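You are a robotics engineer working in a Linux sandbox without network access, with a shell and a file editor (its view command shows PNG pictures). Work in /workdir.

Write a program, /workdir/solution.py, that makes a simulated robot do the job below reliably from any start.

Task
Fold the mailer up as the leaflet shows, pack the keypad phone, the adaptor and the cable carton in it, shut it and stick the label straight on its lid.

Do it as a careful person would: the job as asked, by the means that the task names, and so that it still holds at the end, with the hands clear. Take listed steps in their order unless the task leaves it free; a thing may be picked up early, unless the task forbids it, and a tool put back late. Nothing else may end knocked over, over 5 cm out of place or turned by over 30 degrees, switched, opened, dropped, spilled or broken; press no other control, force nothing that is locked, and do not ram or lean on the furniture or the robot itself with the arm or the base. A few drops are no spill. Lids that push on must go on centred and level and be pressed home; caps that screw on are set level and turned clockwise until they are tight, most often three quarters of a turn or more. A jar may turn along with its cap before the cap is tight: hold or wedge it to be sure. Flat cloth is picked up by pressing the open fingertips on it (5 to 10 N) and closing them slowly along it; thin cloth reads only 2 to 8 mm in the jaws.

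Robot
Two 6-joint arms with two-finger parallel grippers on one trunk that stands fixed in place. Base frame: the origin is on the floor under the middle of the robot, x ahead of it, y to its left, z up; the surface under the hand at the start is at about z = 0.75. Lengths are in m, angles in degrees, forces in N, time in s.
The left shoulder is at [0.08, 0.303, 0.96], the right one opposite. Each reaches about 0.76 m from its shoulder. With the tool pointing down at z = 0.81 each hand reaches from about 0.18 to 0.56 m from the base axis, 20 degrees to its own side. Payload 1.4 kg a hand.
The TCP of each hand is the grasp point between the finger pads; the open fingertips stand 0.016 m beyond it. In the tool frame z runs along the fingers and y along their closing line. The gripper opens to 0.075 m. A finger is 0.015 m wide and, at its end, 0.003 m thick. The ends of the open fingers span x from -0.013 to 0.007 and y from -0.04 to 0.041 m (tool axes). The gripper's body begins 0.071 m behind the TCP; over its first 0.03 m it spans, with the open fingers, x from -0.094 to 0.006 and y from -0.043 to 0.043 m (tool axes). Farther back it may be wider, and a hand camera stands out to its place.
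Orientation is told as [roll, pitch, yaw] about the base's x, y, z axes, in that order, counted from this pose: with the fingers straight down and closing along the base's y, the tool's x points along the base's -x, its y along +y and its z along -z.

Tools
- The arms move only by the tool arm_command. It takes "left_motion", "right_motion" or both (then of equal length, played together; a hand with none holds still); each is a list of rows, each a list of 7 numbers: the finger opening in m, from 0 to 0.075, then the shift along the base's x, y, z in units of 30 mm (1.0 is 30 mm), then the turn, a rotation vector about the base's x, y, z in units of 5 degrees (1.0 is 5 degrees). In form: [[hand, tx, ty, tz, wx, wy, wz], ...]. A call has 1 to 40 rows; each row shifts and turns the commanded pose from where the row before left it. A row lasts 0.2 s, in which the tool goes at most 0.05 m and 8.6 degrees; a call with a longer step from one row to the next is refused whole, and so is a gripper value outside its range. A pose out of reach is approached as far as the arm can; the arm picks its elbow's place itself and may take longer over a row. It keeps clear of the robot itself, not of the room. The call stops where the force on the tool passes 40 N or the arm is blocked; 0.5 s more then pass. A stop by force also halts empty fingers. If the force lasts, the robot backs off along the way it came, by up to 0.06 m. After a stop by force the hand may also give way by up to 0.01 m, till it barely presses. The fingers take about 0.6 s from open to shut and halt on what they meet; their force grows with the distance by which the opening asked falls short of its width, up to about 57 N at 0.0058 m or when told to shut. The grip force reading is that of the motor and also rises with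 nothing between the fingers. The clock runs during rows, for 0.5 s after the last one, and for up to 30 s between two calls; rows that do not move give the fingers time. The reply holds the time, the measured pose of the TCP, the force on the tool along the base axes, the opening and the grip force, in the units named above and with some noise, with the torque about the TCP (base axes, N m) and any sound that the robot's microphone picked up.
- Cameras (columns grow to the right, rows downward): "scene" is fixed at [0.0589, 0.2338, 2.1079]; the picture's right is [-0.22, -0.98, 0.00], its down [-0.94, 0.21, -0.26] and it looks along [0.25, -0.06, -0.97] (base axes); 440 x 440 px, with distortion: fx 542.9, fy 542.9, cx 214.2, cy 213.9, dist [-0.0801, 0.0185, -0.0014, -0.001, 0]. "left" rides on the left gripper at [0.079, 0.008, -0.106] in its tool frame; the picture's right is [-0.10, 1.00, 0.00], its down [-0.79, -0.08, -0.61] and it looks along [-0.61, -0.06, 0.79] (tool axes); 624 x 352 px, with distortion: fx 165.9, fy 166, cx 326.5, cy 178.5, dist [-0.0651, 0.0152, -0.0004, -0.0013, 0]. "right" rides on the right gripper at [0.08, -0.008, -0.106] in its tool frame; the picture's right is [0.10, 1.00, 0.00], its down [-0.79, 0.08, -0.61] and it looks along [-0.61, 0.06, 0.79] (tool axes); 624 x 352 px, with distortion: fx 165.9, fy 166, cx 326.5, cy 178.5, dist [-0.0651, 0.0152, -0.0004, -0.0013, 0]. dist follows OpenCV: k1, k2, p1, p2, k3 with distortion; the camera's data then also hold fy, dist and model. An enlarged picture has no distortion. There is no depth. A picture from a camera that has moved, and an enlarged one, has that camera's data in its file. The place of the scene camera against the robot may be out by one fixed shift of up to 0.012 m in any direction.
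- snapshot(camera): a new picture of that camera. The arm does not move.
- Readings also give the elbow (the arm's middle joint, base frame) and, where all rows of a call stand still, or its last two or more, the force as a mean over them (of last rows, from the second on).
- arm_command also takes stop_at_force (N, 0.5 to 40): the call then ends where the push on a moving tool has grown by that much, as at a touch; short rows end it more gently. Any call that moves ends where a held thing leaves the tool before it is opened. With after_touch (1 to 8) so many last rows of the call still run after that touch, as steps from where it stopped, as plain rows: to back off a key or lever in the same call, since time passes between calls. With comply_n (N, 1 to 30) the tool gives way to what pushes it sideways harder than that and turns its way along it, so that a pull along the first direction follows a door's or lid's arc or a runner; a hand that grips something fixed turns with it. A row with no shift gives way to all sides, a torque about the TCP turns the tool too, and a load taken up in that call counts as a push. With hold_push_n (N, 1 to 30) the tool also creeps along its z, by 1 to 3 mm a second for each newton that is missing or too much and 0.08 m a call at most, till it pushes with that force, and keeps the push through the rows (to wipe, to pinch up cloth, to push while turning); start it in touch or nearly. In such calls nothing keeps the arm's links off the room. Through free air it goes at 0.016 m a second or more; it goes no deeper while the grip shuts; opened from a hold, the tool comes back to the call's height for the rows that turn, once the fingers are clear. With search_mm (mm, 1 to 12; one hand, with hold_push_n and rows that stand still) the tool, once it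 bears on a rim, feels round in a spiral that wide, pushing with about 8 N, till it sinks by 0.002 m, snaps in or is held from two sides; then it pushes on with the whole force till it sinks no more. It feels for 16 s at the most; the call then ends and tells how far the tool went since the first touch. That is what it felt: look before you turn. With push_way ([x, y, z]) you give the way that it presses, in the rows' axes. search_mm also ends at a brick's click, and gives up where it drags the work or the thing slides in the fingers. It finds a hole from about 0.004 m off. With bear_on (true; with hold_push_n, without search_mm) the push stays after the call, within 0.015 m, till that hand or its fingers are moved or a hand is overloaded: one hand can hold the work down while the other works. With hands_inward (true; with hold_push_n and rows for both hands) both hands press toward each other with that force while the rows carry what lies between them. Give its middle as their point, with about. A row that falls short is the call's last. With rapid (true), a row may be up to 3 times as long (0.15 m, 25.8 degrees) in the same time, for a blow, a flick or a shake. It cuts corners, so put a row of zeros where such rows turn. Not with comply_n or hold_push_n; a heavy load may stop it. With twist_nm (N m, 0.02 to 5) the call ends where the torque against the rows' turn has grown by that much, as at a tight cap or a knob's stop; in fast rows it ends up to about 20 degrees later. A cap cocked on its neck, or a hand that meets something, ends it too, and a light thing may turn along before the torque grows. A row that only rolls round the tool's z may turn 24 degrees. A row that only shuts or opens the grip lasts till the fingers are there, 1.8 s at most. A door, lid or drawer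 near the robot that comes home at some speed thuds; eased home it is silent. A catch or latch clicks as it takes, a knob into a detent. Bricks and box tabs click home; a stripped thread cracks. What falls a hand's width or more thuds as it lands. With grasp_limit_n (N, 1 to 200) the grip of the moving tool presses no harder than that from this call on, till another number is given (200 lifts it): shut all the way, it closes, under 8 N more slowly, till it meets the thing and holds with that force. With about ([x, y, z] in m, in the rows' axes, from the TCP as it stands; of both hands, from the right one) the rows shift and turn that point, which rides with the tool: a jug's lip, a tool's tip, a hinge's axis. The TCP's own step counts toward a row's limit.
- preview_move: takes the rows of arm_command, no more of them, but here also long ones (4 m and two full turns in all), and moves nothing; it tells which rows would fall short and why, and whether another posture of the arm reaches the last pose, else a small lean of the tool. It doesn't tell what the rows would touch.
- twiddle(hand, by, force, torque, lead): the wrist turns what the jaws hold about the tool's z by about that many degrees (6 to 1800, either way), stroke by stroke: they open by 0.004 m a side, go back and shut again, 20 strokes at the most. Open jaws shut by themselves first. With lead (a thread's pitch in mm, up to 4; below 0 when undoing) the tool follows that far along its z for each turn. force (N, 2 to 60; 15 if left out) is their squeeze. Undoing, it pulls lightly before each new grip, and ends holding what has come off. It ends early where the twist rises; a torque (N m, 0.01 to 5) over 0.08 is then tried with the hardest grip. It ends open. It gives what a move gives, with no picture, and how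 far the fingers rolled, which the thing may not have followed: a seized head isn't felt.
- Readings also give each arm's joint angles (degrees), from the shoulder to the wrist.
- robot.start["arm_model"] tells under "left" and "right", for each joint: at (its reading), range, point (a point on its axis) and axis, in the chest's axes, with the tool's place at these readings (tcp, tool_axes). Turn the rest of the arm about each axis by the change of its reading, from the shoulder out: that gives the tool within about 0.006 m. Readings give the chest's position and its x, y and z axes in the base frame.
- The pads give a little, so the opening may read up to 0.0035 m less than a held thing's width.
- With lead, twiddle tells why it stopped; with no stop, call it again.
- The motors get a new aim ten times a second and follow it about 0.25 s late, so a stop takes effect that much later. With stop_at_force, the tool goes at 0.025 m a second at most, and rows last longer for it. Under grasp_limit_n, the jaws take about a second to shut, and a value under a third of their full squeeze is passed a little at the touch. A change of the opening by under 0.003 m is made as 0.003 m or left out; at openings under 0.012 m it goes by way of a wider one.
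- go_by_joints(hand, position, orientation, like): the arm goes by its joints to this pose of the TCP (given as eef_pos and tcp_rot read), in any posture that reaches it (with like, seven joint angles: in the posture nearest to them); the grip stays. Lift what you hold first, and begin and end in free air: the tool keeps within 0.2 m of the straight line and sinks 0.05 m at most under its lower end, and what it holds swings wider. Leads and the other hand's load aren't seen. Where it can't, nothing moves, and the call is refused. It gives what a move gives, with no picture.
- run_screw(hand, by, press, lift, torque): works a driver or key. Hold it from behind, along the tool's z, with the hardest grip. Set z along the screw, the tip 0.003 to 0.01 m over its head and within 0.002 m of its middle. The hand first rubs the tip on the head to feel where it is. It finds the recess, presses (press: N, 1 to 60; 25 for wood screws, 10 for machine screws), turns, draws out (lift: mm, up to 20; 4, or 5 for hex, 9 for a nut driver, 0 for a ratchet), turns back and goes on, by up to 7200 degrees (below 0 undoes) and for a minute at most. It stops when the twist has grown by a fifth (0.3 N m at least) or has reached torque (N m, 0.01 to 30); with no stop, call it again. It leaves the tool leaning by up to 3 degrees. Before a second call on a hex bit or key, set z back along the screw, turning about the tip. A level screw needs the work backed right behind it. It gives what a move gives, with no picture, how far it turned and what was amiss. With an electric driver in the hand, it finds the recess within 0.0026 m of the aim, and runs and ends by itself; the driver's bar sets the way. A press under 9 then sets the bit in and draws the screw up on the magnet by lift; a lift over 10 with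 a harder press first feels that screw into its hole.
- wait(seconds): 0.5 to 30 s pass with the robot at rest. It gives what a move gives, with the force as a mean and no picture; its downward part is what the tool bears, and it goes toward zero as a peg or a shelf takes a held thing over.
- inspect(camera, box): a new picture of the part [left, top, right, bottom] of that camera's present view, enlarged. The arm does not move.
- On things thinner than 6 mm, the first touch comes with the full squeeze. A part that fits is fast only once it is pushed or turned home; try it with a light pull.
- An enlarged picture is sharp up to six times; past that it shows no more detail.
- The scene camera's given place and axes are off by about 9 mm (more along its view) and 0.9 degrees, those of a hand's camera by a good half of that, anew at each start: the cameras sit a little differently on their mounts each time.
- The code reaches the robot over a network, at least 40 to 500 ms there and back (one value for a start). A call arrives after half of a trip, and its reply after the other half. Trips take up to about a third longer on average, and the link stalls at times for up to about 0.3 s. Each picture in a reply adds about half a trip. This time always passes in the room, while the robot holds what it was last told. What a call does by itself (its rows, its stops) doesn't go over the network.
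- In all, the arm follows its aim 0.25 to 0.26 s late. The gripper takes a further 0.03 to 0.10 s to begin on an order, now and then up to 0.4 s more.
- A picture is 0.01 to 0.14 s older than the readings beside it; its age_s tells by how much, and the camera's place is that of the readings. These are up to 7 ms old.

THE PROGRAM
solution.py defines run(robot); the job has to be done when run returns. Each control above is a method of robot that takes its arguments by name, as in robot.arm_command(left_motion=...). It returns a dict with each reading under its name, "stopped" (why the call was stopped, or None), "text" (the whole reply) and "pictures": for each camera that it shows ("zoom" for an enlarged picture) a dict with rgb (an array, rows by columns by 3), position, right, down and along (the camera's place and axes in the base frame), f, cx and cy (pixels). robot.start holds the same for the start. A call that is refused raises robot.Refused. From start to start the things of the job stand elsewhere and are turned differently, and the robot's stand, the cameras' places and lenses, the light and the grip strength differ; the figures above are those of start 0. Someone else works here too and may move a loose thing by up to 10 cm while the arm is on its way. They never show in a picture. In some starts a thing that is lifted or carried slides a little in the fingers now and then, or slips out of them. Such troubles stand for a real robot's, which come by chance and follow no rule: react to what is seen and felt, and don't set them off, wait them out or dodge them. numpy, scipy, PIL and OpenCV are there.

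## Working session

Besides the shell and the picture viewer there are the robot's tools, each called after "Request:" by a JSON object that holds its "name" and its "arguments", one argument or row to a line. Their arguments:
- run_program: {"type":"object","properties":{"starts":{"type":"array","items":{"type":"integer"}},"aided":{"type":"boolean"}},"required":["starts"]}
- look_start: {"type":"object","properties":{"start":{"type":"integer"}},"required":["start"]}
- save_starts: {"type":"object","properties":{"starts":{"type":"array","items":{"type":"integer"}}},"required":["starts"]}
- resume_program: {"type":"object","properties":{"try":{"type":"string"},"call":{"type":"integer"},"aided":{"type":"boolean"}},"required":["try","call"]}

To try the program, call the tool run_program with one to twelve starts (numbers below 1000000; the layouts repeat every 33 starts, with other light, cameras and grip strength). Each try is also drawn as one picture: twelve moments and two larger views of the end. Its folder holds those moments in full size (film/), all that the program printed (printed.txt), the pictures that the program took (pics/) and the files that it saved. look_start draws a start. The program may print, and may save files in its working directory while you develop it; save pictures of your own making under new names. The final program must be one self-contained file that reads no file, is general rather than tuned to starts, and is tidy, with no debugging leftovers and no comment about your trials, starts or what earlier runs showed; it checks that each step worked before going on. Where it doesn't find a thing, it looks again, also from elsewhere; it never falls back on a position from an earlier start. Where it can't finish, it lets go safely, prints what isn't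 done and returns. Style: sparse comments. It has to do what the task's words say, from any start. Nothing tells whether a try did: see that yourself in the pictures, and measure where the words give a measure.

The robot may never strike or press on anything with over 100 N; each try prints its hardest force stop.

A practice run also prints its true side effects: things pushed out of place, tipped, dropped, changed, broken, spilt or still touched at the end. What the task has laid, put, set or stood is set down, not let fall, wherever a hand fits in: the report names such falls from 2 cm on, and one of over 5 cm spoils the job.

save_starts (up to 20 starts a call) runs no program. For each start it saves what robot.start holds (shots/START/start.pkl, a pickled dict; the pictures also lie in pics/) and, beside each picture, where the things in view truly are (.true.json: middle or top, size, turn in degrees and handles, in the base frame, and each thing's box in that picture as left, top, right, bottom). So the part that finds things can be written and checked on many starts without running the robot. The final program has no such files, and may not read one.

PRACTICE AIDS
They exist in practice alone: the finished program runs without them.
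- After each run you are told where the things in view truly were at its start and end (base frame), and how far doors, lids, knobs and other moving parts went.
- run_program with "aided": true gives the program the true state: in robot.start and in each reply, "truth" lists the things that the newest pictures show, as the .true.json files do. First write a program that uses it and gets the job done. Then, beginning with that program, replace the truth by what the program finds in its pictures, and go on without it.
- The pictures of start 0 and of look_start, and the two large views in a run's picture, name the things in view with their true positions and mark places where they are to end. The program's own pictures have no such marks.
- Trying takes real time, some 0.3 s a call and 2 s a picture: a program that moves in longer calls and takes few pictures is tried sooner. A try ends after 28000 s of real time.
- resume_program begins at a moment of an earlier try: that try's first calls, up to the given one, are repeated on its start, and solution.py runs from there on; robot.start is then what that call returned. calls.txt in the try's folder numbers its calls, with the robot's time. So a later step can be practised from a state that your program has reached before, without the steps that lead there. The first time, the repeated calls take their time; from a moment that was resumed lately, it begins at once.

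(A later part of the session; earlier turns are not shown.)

```bash
cd /workdir && sed -n 783,990p runs/095_start4/log.txt | cut -c1-220
```

```text
#### pack_all call 665 t=1213 real 2928
665 #### m[6 -9 1] -2 
== ckpt pack_all call 665
666 hold_fron+4 L[-53 46 129] F[-2 2 0] w26 m[6 -9 1] -2 bw=89 fw=89 lbe=90 lfe=90 liw=97 low=90 lwt=82
667 follow+5 L[-54 44 76] F[0 0 1] w26 m[6 -9 1] -2 bw=89 fw=89 lbe=90 lfe=90 liw=97 low=90 lwt=82 rwt=83
668 hold_fron+6 L[-55 45 43] F[0 1 1] w26 m[6 -9 1] -2 bw=89 fw=89 lbe=90 lfe=90 liw=97 low=90 lwt=82 rfe=90
669 hold_fron+7 L[-55 45 43] F[1 0 0] w3 g51 m[5 -9 1] -1 bw=89 fw=90 lbe=90 lfe=90 liw=97 low=90 lwt=82 rfe=90
670 hold_fron+8 L[-61 47 37] F[1 1 18] w3 g51 m[5 -9 1] -1 bw=89 fw=90 lbe=90 lfe=90 liw=97 low=90 lwt=82 rfe=90
   .measure 0.35 (0.396 0.062 7) err [ 6 -9  2] -1 t0 {'back': 89.0, 'lid': -0.8} [89.3, -1.0, 89.6]
   track [396.  62.] 7.3 {} True
671 seen m[6 -9 2] -1 bw=89 fw=90 lbe=90 lfe=90 liw=97 low=90 lwt=82 rfe=90
   .carry True
672 fold_tuck+2 R[62 -128 220] F[-4 1 0] w50 m[6 -9 2] -1 bw=89 fw=90 lbe=90 lfe=90 liw=97 low=90 lwt=82
673 follow+5 R[63 -93 199] F[1 -1 0] w50 m[6 -9 2] -1 bw=89 fw=90 lbe=90 lfe=90 liw=97 low=90 lwt=82
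674 follow+5 R[57 -95 198] F[-1 -1 0] w50 m[6 -9 2] -1 bw=89 fw=90 lbe=90 lfe=90 liw=97 low=90 lwt=82
675 fold_tuck+4 R[57 -56 205] F[-1 0 1] w22 m[6 -9 2] -1 bw=89 fw=90 lbe=90 lfe=90 liw=97 low=90 lwt=82
676 follow+5 R[40 -57 197] F[-3 0 0] w21 m[7 -8 2] -0 t1 bw=90 fw=91 lbe=90 lfe=90 liw=97 low=90 lwt=82 l=3 tf=8
677 follow+5 R[30 -58 190] F[2 -2 0] w23 g7 m[7 -8 1] -0 bw=90 fw=90 lbe=90 lfe=90 liw=97 low=90 lwt=82 l=5 tf=30
678 follow+5 R[25 -60 180] F[1 -3 3] w23 g6 m[7 -8 1] -0 fw=90 lbe=90 lfe=90 liw=97 low=90 lwt=82 l=3 rwt=83 tf=58
679 follow+5 R[26 -62 167] F[-3 -4 2] w22 g4 m[8 -7 1] -0 fw=90 lbe=90 lfe=90 liw=97 low=90 lwt=82 rwt=83 tf=84
680 follow+5 R[28 -64 156] F[0 -6 1] w22 g3 m[8 -7 1] 1 fw=90 lbe=90 lfe=90 liw=97 low=90 lwt=82 rwt=83 tf=104
  [681] STOP stopped in row 3 (right hand): the held thing left the tool; the commanded pose is now the measured one [0.3, -0.3, -0.1] [-0.3, -0.7, 0.8]
682 recover+7 L[-56 49 35] F[-1 1 22] w3 g51 m[11 -7 2] -0 fw=90 lbe=90 lfe=90 liw=97 low=90 lwt=82 l=2 rwt=83 tf=117
683 move+23 R[33 -65 146] F[-3 -5 2] w22 g2 m[11 -7 1] -0 fw=90 lbe=90 lfe=90 liw=97 low=90 lwt=82 l=2 rwt=83 tf=121
683 follow+5 R[33 -65 146] F[-3 -5 2] w22 g2 m[11 -7 1] -0 fw=90 lbe=90 lfe=90 liw=97 low=90 lwt=82 l=2 rwt=83 tf=121
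684 fold_tuck+7 R[29 -55 179] F[1 0 0] w31 m[11 -7 2] -0 fw=90 lbe=90 lfe=90 liw=97 low=90 lwt=82 l=2 rwt=83 tf=68
685 fold_tuck+8 R[31 -139 199] F[-5 1 1] w31 m[11 -7 2] -0 bw=90 fw=90 lbe=90 lfe=90 liw=97 low=90 lwt=82 l=2
   ~park r[-2 -2  1]
   .measure 0.32 (0.399 0.065 9) err [  7 -10   2] -2 t0 {'back': 89.0, 'lid': 2.0} [89.8, 1.5, 89.7]
   track [399.  65.] 9.0 {} True
687 seen m[7 -10 2] -2 bw=90 fw=90 lbe=90 lfe=90 liw=97 low=90 lwt=82 l=2 rfe=90
   .carry True
688 fold_wing+2 R[80 -170 147] F[1 0 0] w0 m[7 -10 2] -2 bw=90 fw=90 lbe=90 lfe=90 liw=97 low=90 lwt=82 l=2
689 fold_wing+3 R[88 -121 116] F[-2 1 1] w0 m[7 -10 2] -2 bw=90 fw=90 lbe=90 lfe=90 liw=97 low=90 lwt=82 rbe=90 rwt=83
690 follow+5 R[37 -119 112] F[3 -2 -1] w0 m[4 -11 3] -3 t2 fw=91 lbe=90 lfe=90 liw=97 low=90 lwt=82 rbe=90 rlwg=16 row=90 rwt=83
691 follow+5 R[21 -115 115] F[5 -1 -1] w0 m[3 -11 4] -4 t2 fw=91 lbe=90 lfe=90 liw=97 low=90 lwt=82 rbe=90 rlwg=39 row=90 rwt=83
692 follow+5 R[13 -105 119] F[-1 -2 0] w0 m[3 -11 3] -4 t2 fw=91 lbe=90 lfe=90 liw=97 low=90 lwt=82 riw=97 rlwg=61 row=90 rwt=83
693 follow+5 R[10 -85 115] F[3 -2 -2] w0 m[3 -11 2] -4 fw=90 lbe=90 lfe=90 liw=97 low=90 lwt=82 riw=97 rlwg=97 row=90 rwt=83
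694 follow+5 R[23 -71 113] F[2 -1 -2] w0 m[3 -11 2] -4 fw=90 lfe=90 liw=97 low=90 lwt=82 l=-2 rbe=90 riw=96 rlwg=121 rwt=83
695 follow+5 R[35 -55 116] F[-1 -1 -1] w0 m[3 -11 2] -4 fw=90 lbe=90 lfe=90 liw=97 low=90 lwt=82 l=-4 rlwg=150 rwt=83 tf=68
696 follow+5 R[50 -52 118] F[-2 0 1] w0 m[3 -11 2] -4 fw=90 lbe=90 lfe=90 liw=97 low=90 lwt=82 l=-5 rlwg=169 rwt=83 tf=68
697 follow+5 R[60 -51 122] F[-5 0 2] w0 m[4 -11 1] -4 fw=90 lbe=90 lfe=90 liw=97 low=90 lwt=82 l=-9 rlwg=172 rwt=83 tf=68
698 fold_wing+7 R[41 -143 115] F[-4 0 0] w0 m[4 -11 2] -4 fw=90 lbe=90 lfe=90 liw=97 low=90 lwt=82 rbe=90 rlwg=94 row=90 rwt=83
   ~park r[-2 -1 -1]
700 release+2 L[-53 45 43] F[1 0 -2] w3 g51 m[4 -11 2] -4 bw=89 fw=90 lbe=90 lfe=90 liw=97 low=90 lwt=82 rfe=90
701 release+3 L[-54 45 43] F[0 0 -1] w26 m[4 -11 1] -4 bw=89 fw=90 lbe=90 lfe=90 liw=97 low=90 lwt=82 rfe=90
702 let_go+3 L[-58 115 120] F[1 0 -2] w26 m[4 -11 1] -4 bw=89 fw=90 lbe=90 lfe=90 liw=97 low=90 lwt=82 tf=68
   ~park l[ 8 -1  7]
704 hold_fron+4 R[-50 -45 131] F[-3 -1 -2] w26 m[4 -11 1] -4 bw=89 fw=90 rbe=90 rfe=90 riw=96 rlwg=94 row=90 rwt=83 tf=68
705 follow+5 R[-51 -43 78] F[0 0 1] w26 m[4 -11 1] -4 bw=89 fw=90 rbe=90 rfe=90 riw=96 rlwg=94 row=90 rwt=83 tf=68
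706 follow+5 R[-52 -44 78] F[1 1 0] w26 m[4 -11 1] -4 bw=89 fw=90 rbe=90 rfe=90 riw=96 rlwg=94 row=90 rwt=83 tf=68
707 follow+5 R[-56 -46 76] F[0 0 0] w26 m[4 -11 1] -4 bw=89 fw=90 rbe=90 rfe=90 riw=96 rlwg=94 row=90 rwt=83 tf=68
708 follow+5 R[-56 -45 76] F[-1 1 -1] w26 m[4 -11 1] -4 bw=89 fw=90 rbe=90 rfe=90 riw=96 rlwg=94 row=90 rwt=83 tf=68
709 hold_fron+6 R[-52 -44 46] F[0 0 2] w26 m[4 -11 1] -4 bw=89 fw=90 lfe=90 rbe=90 rfe=90 riw=96 rlwg=94 row=90 rwt=83
710 hold_fron+7 R[-53 -44 45] F[1 0 2] w3 g51 m[4 -9 1] -1 bw=89 fw=90 lfe=90 rbe=90 rfe=90 riw=96 rlwg=94 row=90 rwt=83
711 hold_fron+8 R[-55 -47 41] F[-2 -1 22] w3 g52 m[4 -9 2] -1 bw=89 fw=90 lfe=90 rbe=90 rfe=90 riw=96 rlwg=94 row=90 rwt=83
712 carry+5 R[-58 -49 49] F[3 0 -2] w3 g52 m[1 -18 4] -5 t1 bw=89 fw=90 lfe=90 rbe=90 rfe=90 riw=96 rlwg=94 row=90 rwt=83
713 follow+5 R[-59 -49 48] F[0 0 -1] w3 g51 m[1 -18 3] -5 t1 bw=89 fw=90 lfe=90 rbe=90 rfe=90 riw=96 rlwg=94 row=90 rwt=83
714 follow+5 R[-59 -48 49] F[1 0 -3] w3 g51 m[1 -18 4] -5 t1 bw=89 fw=90 lfe=90 rbe=90 rfe=90 riw=96 rlwg=94 row=90 rwt=83
715 follow+5 R[-58 -48 49] F[1 0 -3] w3 g51 m[1 -18 4] -5 t1 bw=89 fw=90 lfe=90 rbe=90 rfe=90 riw=96 rlwg=94 row=90 rwt=83
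716 follow+5 R[-58 -48 50] F[0 0 -2] w3 g51 m[1 -17 4] -5 t2 bw=89 fw=89 lfe=90 rbe=90 rfe=90 riw=96 rlwg=94 row=90 rwt=83
717 carry+8 R[-58 -50 42] F[-1 -4 21] w3 g52 m[3 -17 1] -5 bw=89 fw=90 lfe=90 rbe=90 rfe=90 riw=96 rlwg=94 row=90 rwt=83
   .measure 0.31 (0.398 0.057 6) err [ 6 -9  1] -2 t0 {'back': 89.0, 'lid': -0.0} [89.4, -0.9, 90.1]
   track [398.  57.] 5.5 {} True
718 seen m[6 -9 1] -2 bw=89 fw=90 lfe=90 rbe=90 rfe=90 riw=96 rlwg=94 row=90 rwt=83
   .carry True
719 fold_wing+2 L[71 173 139] F[0 1 1] w0 m[6 -9 1] -2 bw=90 fw=90 rbe=90 rfe=90 riw=96 rlwg=94 row=90 rwt=83
720 fold_wing+3 L[81 126 110] F[0 0 0] w0 m[6 -9 1] -2 fw=90 lbe=90 lwt=82 rbe=90 rfe=90 riw=96 rlwg=94 row=90 rwt=83
721 follow+5 L[27 121 109] F[3 1 -1] w0 m[5 -8 3] -2 t1 fw=91 lbe=90 llwg=36 low=90 lwt=82 rbe=90 rfe=90 riw=96 row=90 rwt=83
722 follow+5 L[31 120 112] F[1 1 -2] w0 m[5 -8 3] -2 t1 fw=91 lbe=90 llwg=33 low=90 lwt=82 rbe=90 rfe=90 riw=96 row=90 rwt=83
723 follow+5 L[23 116 114] F[4 1 -2] w0 m[5 -8 3] -2 t1 fw=91 lbe=90 llwg=44 low=90 lwt=82 rbe=90 rfe=90 riw=96 row=90 rwt=83
724 follow+5 L[20 106 118] F[-2 2 1] w0 m[5 -8 3] -2 t1 fw=91 liw=97 llwg=58 low=90 lwt=82 rbe=90 rfe=90 riw=96 row=90 rwt=83
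725 follow+5 L[16 87 117] F[2 2 -2] w0 m[5 -8 2] -2 fw=90 liw=97 llwg=91 low=90 lwt=82 rbe=90 rfe=90 riw=96 row=90 rwt=83
726 follow+5 L[25 69 119] F[1 2 -1] w0 m[5 -8 1] -2 fw=90 liw=97 llwg=119 low=90 lwt=82 l=-2 rfe=90 riw=96 row=90 rwt=83
727 follow+5 L[35 56 115] F[-1 1 3] w0 m[5 -8 1] -2 fw=90 liw=97 llwg=141 lwt=82 l=-4 rfe=90 riw=96 row=90 rwt=83 tf=68
728 follow+5 L[49 51 117] F[-3 1 2] w0 m[5 -8 1] -2 fw=90 llwg=162 lwt=82 l=-5 rbe=90 rfe=90 riw=96 row=90 rwt=83 tf=68
729 follow+5 L[61 50 121] F[-3 1 2] w0 m[5 -8 1] -2 fw=90 llwg=172 lwt=82 l=-8 rbe=90 rfe=90 riw=96 row=90 rwt=83 tf=68
730 fold_wing+7 L[33 147 109] F[-3 -1 0] w0 m[5 -8 1] -2 fw=90 lbe=90 llwg=91 low=90 lwt=82 rbe=90 rfe=90 riw=96 row=90 rwt=83
   ~park l[7 0 7]
732 release+2 R[-53 -42 45] F[-2 -1 -2] w3 g51 m[5 -8 2] -2 bw=89 fw=90 lfe=90 rbe=90 rfe=90 riw=96 rlwg=94 row=90 rwt=83
733 release+3 R[-49 -40 47] F[0 -1 -2] w26 m[6 -7 1] -2 bw=89 fw=90 lfe=90 rbe=90 rfe=90 riw=96 rlwg=94 row=90 rwt=83
734 let_go+3 R[-50 -108 126] F[0 1 -1] w26 m[6 -7 1] -2 bw=89 fw=90 rbe=90 rfe=90 riw=96 rlwg=94 row=90 rwt=83 tf=68
   ~park r[-1 -3  1]
   .measure 0.30 (0.398 0.059 5) err [ 6 -8  1] -1 t0 {'back': 89.0, 'lid': -0.6} [89.3, -1.3, 90.0]
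   track [398.  59.] 5.3 {} True
736 seen m[6 -8 1] -1 
   .see_folds tuck 65/68 right wing 95/94 left wing 90/91
#### fold_flaps call 736 t=1358 real 3436
736 #### m[6 -8 1] -1 
== ckpt fold_flaps call 736
737 shut_lid+4 L[40 14 230] F[-1 2 -1] w42 m[6 -8 1] -1 bw=89 lbe=90 liw=97 llwg=91 low=90 lwt=82 rlwg=94 rwt=83 tf=68
738 follow+5 L[40 14 191] F[3 -3 3] w42 m[6 -8 1] -1 bw=89 lbe=90 liw=97 llwg=91 low=90 lwt=82 rlwg=94 rwt=83 tf=71
739 follow+5 L[44 11 198] F[0 2 0] w42 m[6 -8 1] -1 bw=89 lbe=90 liw=97 llwg=91 low=90 lwt=82 rlwg=94 rwt=83 tf=68
740 follow+5 L[45 12 199] F[2 -1 0] w42 m[6 -8 1] -1 bw=89 lbe=90 liw=97 llwg=91 low=90 lwt=82 rlwg=94 rwt=83 tf=68
741 follow+5 L[45 12 198] F[0 0 -1] w42 m[6 -8 1] -1 bw=89 lbe=90 liw=97 llwg=91 low=90 lwt=82 rlwg=94 rwt=83 tf=68
742 follow+5 L[31 13 180] F[2 -2 1] w42 m[6 -8 1] -1 bw=90 fw=90 lbe=90 liw=97 llwg=91 lwt=82 l=3 rlwg=94 rwt=83 tf=80
743 follow+5 L[20 13 164] F[2 -2 2] w42 m[6 -8 1] -1 bw=91 fw=90 lbe=90 liw=97 llwg=91 lwt=82 l=7 rlwg=94 rwt=83 tf=95
744 follow+5 L[15 12 159] F[0 0 6] w42 m[6 -8 1] -1 bw=91 fw=90 liw=97 llwg=91 low=90 lwt=82 l=9 rlwg=94 rwt=83 tf=98
745 follow+5 L[13 11 155] F[0 0 14] w42 m[6 -8 1] -1 bw=91 fw=90 liw=97 llwg=91 low=90 lwt=82 l=10 rlwg=94 rwt=83 tf=101
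746 follow+5 L[20 10 151] F[-2 3 22] w42 m[6 -8 3] -1 t2 bw=90 fw=90 liw=97 llwg=91 low=90 lwt=82 l=10 rlwg=94 rwt=83 tf=108
747 follow+5 L[15 10 148] F[-3 2 22] w42 g3 m[6 -8 2] -1 bw=90 fw=90 liw=97 llwg=91 low=90 lwt=82 l=11 rlwg=94 rwt=83 tf=114
748 follow+5 L[14 9 144] F[-4 3 22] w43 g5 m[6 -8 2] -1 bw=90 fw=90 liw=97 llwg=91 low=90 lwt=82 l=13 rlwg=94 rwt=83 tf=123
749 follow+5 L[-3 10 108] F[-4 0 12] w42 m[22 -10 18] -1 t18 fw=87 lfe=90 liw=97 llwg=91 low=90 lwt=82 l=73 rfe=90 rlwg=94 tf=96
750 follow+5 L[-36 20 56] F[1 -1 1] w42 m[51 -14 1] -3 fw=89 lfe=90 liw=97 llwg=91 low=90 lwt=82 l=38 rfe=90 rlwg=94 tf=72
751 follow+5 L[-31 13 65] F[0 0 0] w42 m[51 -14 1] -3 fw=89 lfe=90 liw=97 llwg=91 low=90 lwt=82 l=38 rfe=90 rlwg=94 tf=71
752 follow+5 L[-25 8 75] F[-1 1 -1] w42 m[51 -14 1] -3 fw=89 lfe=90 liw=97 llwg=91 low=90 lwt=82 l=38 rfe=90 rlwg=94 tf=71
753 press_lid+6 L[-59 22 54] F[-1 1 1] w48 m[51 -14 1] -3 fw=89 lfe=90 liw=97 llwg=91 low=90 lwt=82 l=37 rfe=90 rlwg=94 tf=71
754 press_lid+6 L[-66 20 58] F[0 -1 0] w56 m[52 -14 2] -2 fw=89 lfe=90 liw=97 llwg=91 low=90 lwt=82 l=36 rfe=90 rlwg=94 tf=73
755 press_lid+6 L[-66 20 52] F[-2 2 0] w56 m[57 -14 1] -1 fw=89 lfe=90 liw=97 llwg=91 low=90 lwt=82 l=36 rfe=90 rlwg=94 tf=78
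756 press_lid+6 L[-66 22 37] F[-2 1 0] w56 m[57 -14 1] -1 fw=89 lbe=90 lfe=90 liw=97 llwg=91 low=90 lwt=82 l=36 rfe=90 tf=71
757 press_lid+7 L[-81 32 16] F[0 0 0] w56 m[57 -14 1] -1 fw=89 lbe=90 lfe=90 liw=97 llwg=91 low=90 lwt=82 l=36 rfe=90 tf=71
758 let_go+3 L[-46 14 146] F[-1 1 0] w56 m[56 -14 1] -0 fw=89 lfe=90 liw=97 llwg=91 low=90 lwt=82 l=29 rlwg=94 rwt=83 tf=56
   ~park l[ 8 -1  7]
   .measure 0.25 (0.462 0.061 6) err [ -8 -10   1] -1 t0 {'back': 91.0, 'lid': 73.2} [90.1, 28.7, 89.3]
   track [462.  61.] 6.0 {} True
760 seen m[-8 -10 1] -1 
   .see_folds tuck 110/56 left wing 90/91 right wing 95/94
761 press_lid+3 L[-33 19 126] F[-2 3 -1] w47 m[21 -83 1] 3 bw=90 fw=89 lbe=90 lfe=90 liw=97 llwg=91 low=90 lwt=82 l=37 tf=65
762 press_lid+6 L[-62 23 53] F[0 1 2] w47 m[29 -88 1] 1 bw=90 fw=89 lbe=90 lfe=90 liw=97 llwg=91 low=90 lwt=82 l=70 tf=75
763 press_lid+6 L[-70 24 58] F[-2 2 1] w56 m[32 -90 1] 1 bw=91 fw=89 lbe=90 lfe=90 liw=97 llwg=91 low=90 lwt=82 l=66 tf=77
764 press_lid+6 L[-72 24 51] F[-3 3 1] w56 m[33 -90 1] 1 bw=91 fw=89 lbe=90 lfe=90 liw=97 llwg=91 low=90 lwt=82 l=70 tf=80
765 press_lid+6 L[-72 23 36] F[-1 0 3] w56 m[35 -91 1] 1 bw=91 fw=89 lbe=90 lfe=90 liw=97 llwg=91 low=90 lwt=82 l=76 tf=78
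766 press_lid+7 L[-91 29 8] F[-2 0 1] w56 m[39 -90 1] -1 bw=91 fw=89 lbe=90 lfe=90 liw=97 llwg=91 low=90 lwt=82 l=76 tf=77
767 let_go+3 L[-50 13 146] F[0 0 -1] w56 m[62 -101 1] -1 fw=89 lbe=90 lfe=90 liw=97 llwg=91 low=90 lwt=82 l=42 rlwg=93 tf=71
   ~park l[7 0 5]
   .measure 0.04 (0.521 0.008 11) err [  5 -43   1] -6 t0 {'back': 91.0, 'lid': 18.0} [90.7, 42.4, 89.4]
   .measure 0.25 (0.529 -0.022 7) err [  4 -12   1] -2 t0 {'back': 91.0, 'lid': 37.2} [90.7, 42.4, 89.4]
   track [529. -22.] 6.6 {} True
770 seen m[4 -12 1] -2 
   .see_folds tuck -15/71 left wing 90/91 right wing 85/93
771 shut_lid+4 L[-4 9 228] F[0 -1 1] w42 m[4 -12 1] -2 bw=91 fw=89 liw=97 llwg=91 low=90 lwt=82 l=42 rlwg=93 rwt=83 tf=71
772 follow+5 L[-4 9 193] F[2 -2 2] w42 m[4 -12 1] -2 bw=91 fw=89 lfe=90 liw=97 llwg=91 lwt=82 l=42 rlwg=93 rwt=83 tf=71
773 follow+5 L[-11 18 99] F[-5 5 1] w42 m[19 -12 1] -6 bw=91 fw=89 lfe=90 liw=97 llwg=91 low=90 lwt=82 l=67 rlwg=93 tf=72
774 follow+5 L[-17 13 102] F[0 0 1] w42 m[20 -12 1] -6 fw=89 lfe=90 liw=97 llwg=91 low=90 lwt=82 l=64 rlwg=93 rwt=83 tf=72
775 follow+5 L[-24 10 85] F[2 -4 1] w42 m[28 -19 1] -3 fw=89 lfe=90 liw=97 llwg=91 low=90 lwt=82 l=64 rlwg=93 rwt=83 tf=74
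776 follow+5 L[-24 5 78] F[2 -3 0] w42 m[29 -19 1] -3 fw=90 lfe=90 liw=97 llwg=91 low=90 lwt=82 l=73 rlwg=93 rwt=83 tf=74
777 follow+5 L[-25 7 78] F[3 -5 0] w42 m[28 -18 1] -3 fw=90 lfe=90 liw=97 llwg=91 low=90 lwt=82 l=72 rlwg=93 rwt=83 tf=73
778 follow+5 L[-26 8 77] F[-1 1 1] w42 m[28 -18 1] -3 fw=90 lfe=90 liw=97 llwg=91 low=90 lwt=82 l=73 rlwg=93 rwt=83 tf=72
779 press_lid+6 L[-46 12 61] F[0 2 2] w48 m[19 -15 1] -3 fw=90 lfe=90 liw=97 llwg=91 low=90 lwt=82 l=84 rfe=90 rlwg=93 tf=62
780 press_lid+6 L[-55 14 65] F[-4 5 2] w56 m[15 -13 1] -3 fw=91 lfe=90 liw=97 llwg=91 low=90 lwt=82 l=85 rfe=90 rlwg=93 tf=56
781 press_lid+6 L[-56 14 62] F[0 -2 10] w56 m[14 -12 1] -3 fw=91 lfe=90 liw=97 llwg=91 low=90 lwt=82 l=86 rfe=90 rlwg=93 tf=50
782 press_lid+6 L[-56 13 61] F[-3 0 12] w56 m[14 -12 1] -3 fw=91 lfe=90 liw=97 llwg=91 low=90 lwt=82 l=86 rfe=90 rlwg=93 tf=48
783 press_lid+7 L[-59 14 56] F[-1 -2 20] w56 m[14 -12 1] -3 fw=91 lfe=90 liw=97 llwg=91 low=90 lwt=82 l=87 rfe=90 rlwg=93 tf=38
784 let_go+3 L[-48 12 149] F[2 -4 1] w56 m[14 -13 1] -2 fw=91 lfe=90 liw=97 llwg=91 low=90 lwt=82 l=53 rlwg=93 rwt=83 tf=56
   ~park l[ 7 -1  5]
   .measure 0.42 (0.539 -0.021 6) err [  4 -12   1] -1 t0 {'back': 91.0, 'lid': 54.6} [90.6, 53.0, 90.9]
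   track [539. -21.] 5.8 {} True
786 seen m[4 -12 1] -1 
   .see_folds tuck 35/56 left wing 90/91 right wing 80/93
787 shut_lid+4 L[-54 12 169] F[-3 4 -1] w43 m[4 -12 1] -1 fw=91 lfe=90 liw=97 llwg=91 low=90 lwt=82 l=53 rlwg=93 rwt=83 tf=56
788 follow+5 L[-54 11 138] F[1 0 -1] w43 m[4 -12 1] -1 fw=91 lfe=90 liw=97 llwg=91 low=90 lwt=82 l=53 rlwg=93 rwt=83 tf=56
789 follow+5 L[-51 11 136] F[-1 1 0] w43 m[4 -12 1] -1 fw=91 lfe=90 liw=97 llwg=91 low=90 lwt=82 l=53 rlwg=93 rwt=83 tf=56
790 follow+5 L[-52 11 139] F[2 -4 1] w43 m[4 -12 1] -1 fw=91 lfe=90 liw=97 llwg=91 low=90 lwt=82 l=53 rlwg=93 rwt=83 tf=56
791 follow+5 L[-52 11 138] F[2 -5 2] w43 m[4 -12 1] -1 fw=91 lfe=90 liw=97 llwg=91 low=90 lwt=82 l=53 rlwg=93 rwt=83 tf=56
792 follow+5 L[-23 13 81] F[-1 1 1] w43 m[24 -14 1] -2 fw=91 lfe=90 liw=97 llwg=91 low=90 lwt=82 l=70 rlwg=93 rwt=83 tf=74
793 follow+5 L[-24 13 75] F[2 -3 0] w43 m[27 -13 1] -2 fw=91 lfe=90 liw=97 llwg=91 low=90 lwt=82 l=74 rlwg=93 rwt=83 tf=75
794 follow+5 L[-24 12 77] F[3 -5 -1] w43 m[27 -13 1] -2 fw=91 lfe=90 liw=97 llwg=91 low=90 lwt=82 l=74 rlwg=93 rwt=83 tf=75
795 press_lid+6 L[-45 12 61] F[-3 3 4] w46 m[22 -12 1] -1 fw=91 lfe=90 liw=97 llwg=91 low=90 lwt=82 l=85 rfe=90 rlwg=93 tf=61
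796 press_lid+6 L[-56 13 64] F[3 -4 4] w57 m[19 -12 1] -2 fw=91 lfe=90 liw=97 llwg=91 low=90 lwt=82 l=86 rfe=90 rlwg=93 tf=57
797 press_lid+6 L[-56 13 62] F[-1 0 10] w57 m[19 -12 1] -2 fw=91 lfe=90 liw=97 llwg=91 low=90 lwt=82 l=86 rfe=90 rlwg=93 tf=51
798 press_lid+6 L[-56 13 60] F[-4 1 9] w57 m[19 -12 1] -2 fw=91 lfe=90 liw=97 llwg=91 low=90 lwt=82 l=86 rfe=90 rlwg=93 tf=47
799 press_lid+7 L[-58 14 56] F[-3 -1 20] w57 m[19 -12 1] -2 fw=91 lfe=90 liw=97 llwg=91 low=90 lwt=82 l=87 rfe=90 rlwg=93 tf=39
800 let_go+3 L[-47 10 147] F[1 -1 0] w57 m[19 -12 1] -2 fw=91 lfe=90 liw=97 llwg=91 low=90 lwt=82 l=54 rlwg=93 rwt=83 tf=56
   ~park l[ 7 -1  6]
   .measure 0.38 (0.555 -0.019 5) err [  3 -12   1] -1 t0 {'back': 91.0, 'lid': 54.6} [90.6, 53.6, 90.9]
   track [555. -19.] 5.2 {} True
802 seen m[3 -12 1] -1 
   .see_folds tuck 40/56 left wing 90/91 right wing 110/93
#### FAIL shut Traceback (most recent call last):
  File "solution.py", line 2633, in steps
    try: step()
         ~~~~^^
  File "solution.py", line 2354, in shut
    raise Trouble("the lid could not be shut")
<run_path>.Trouble: the lid could not be shut
```

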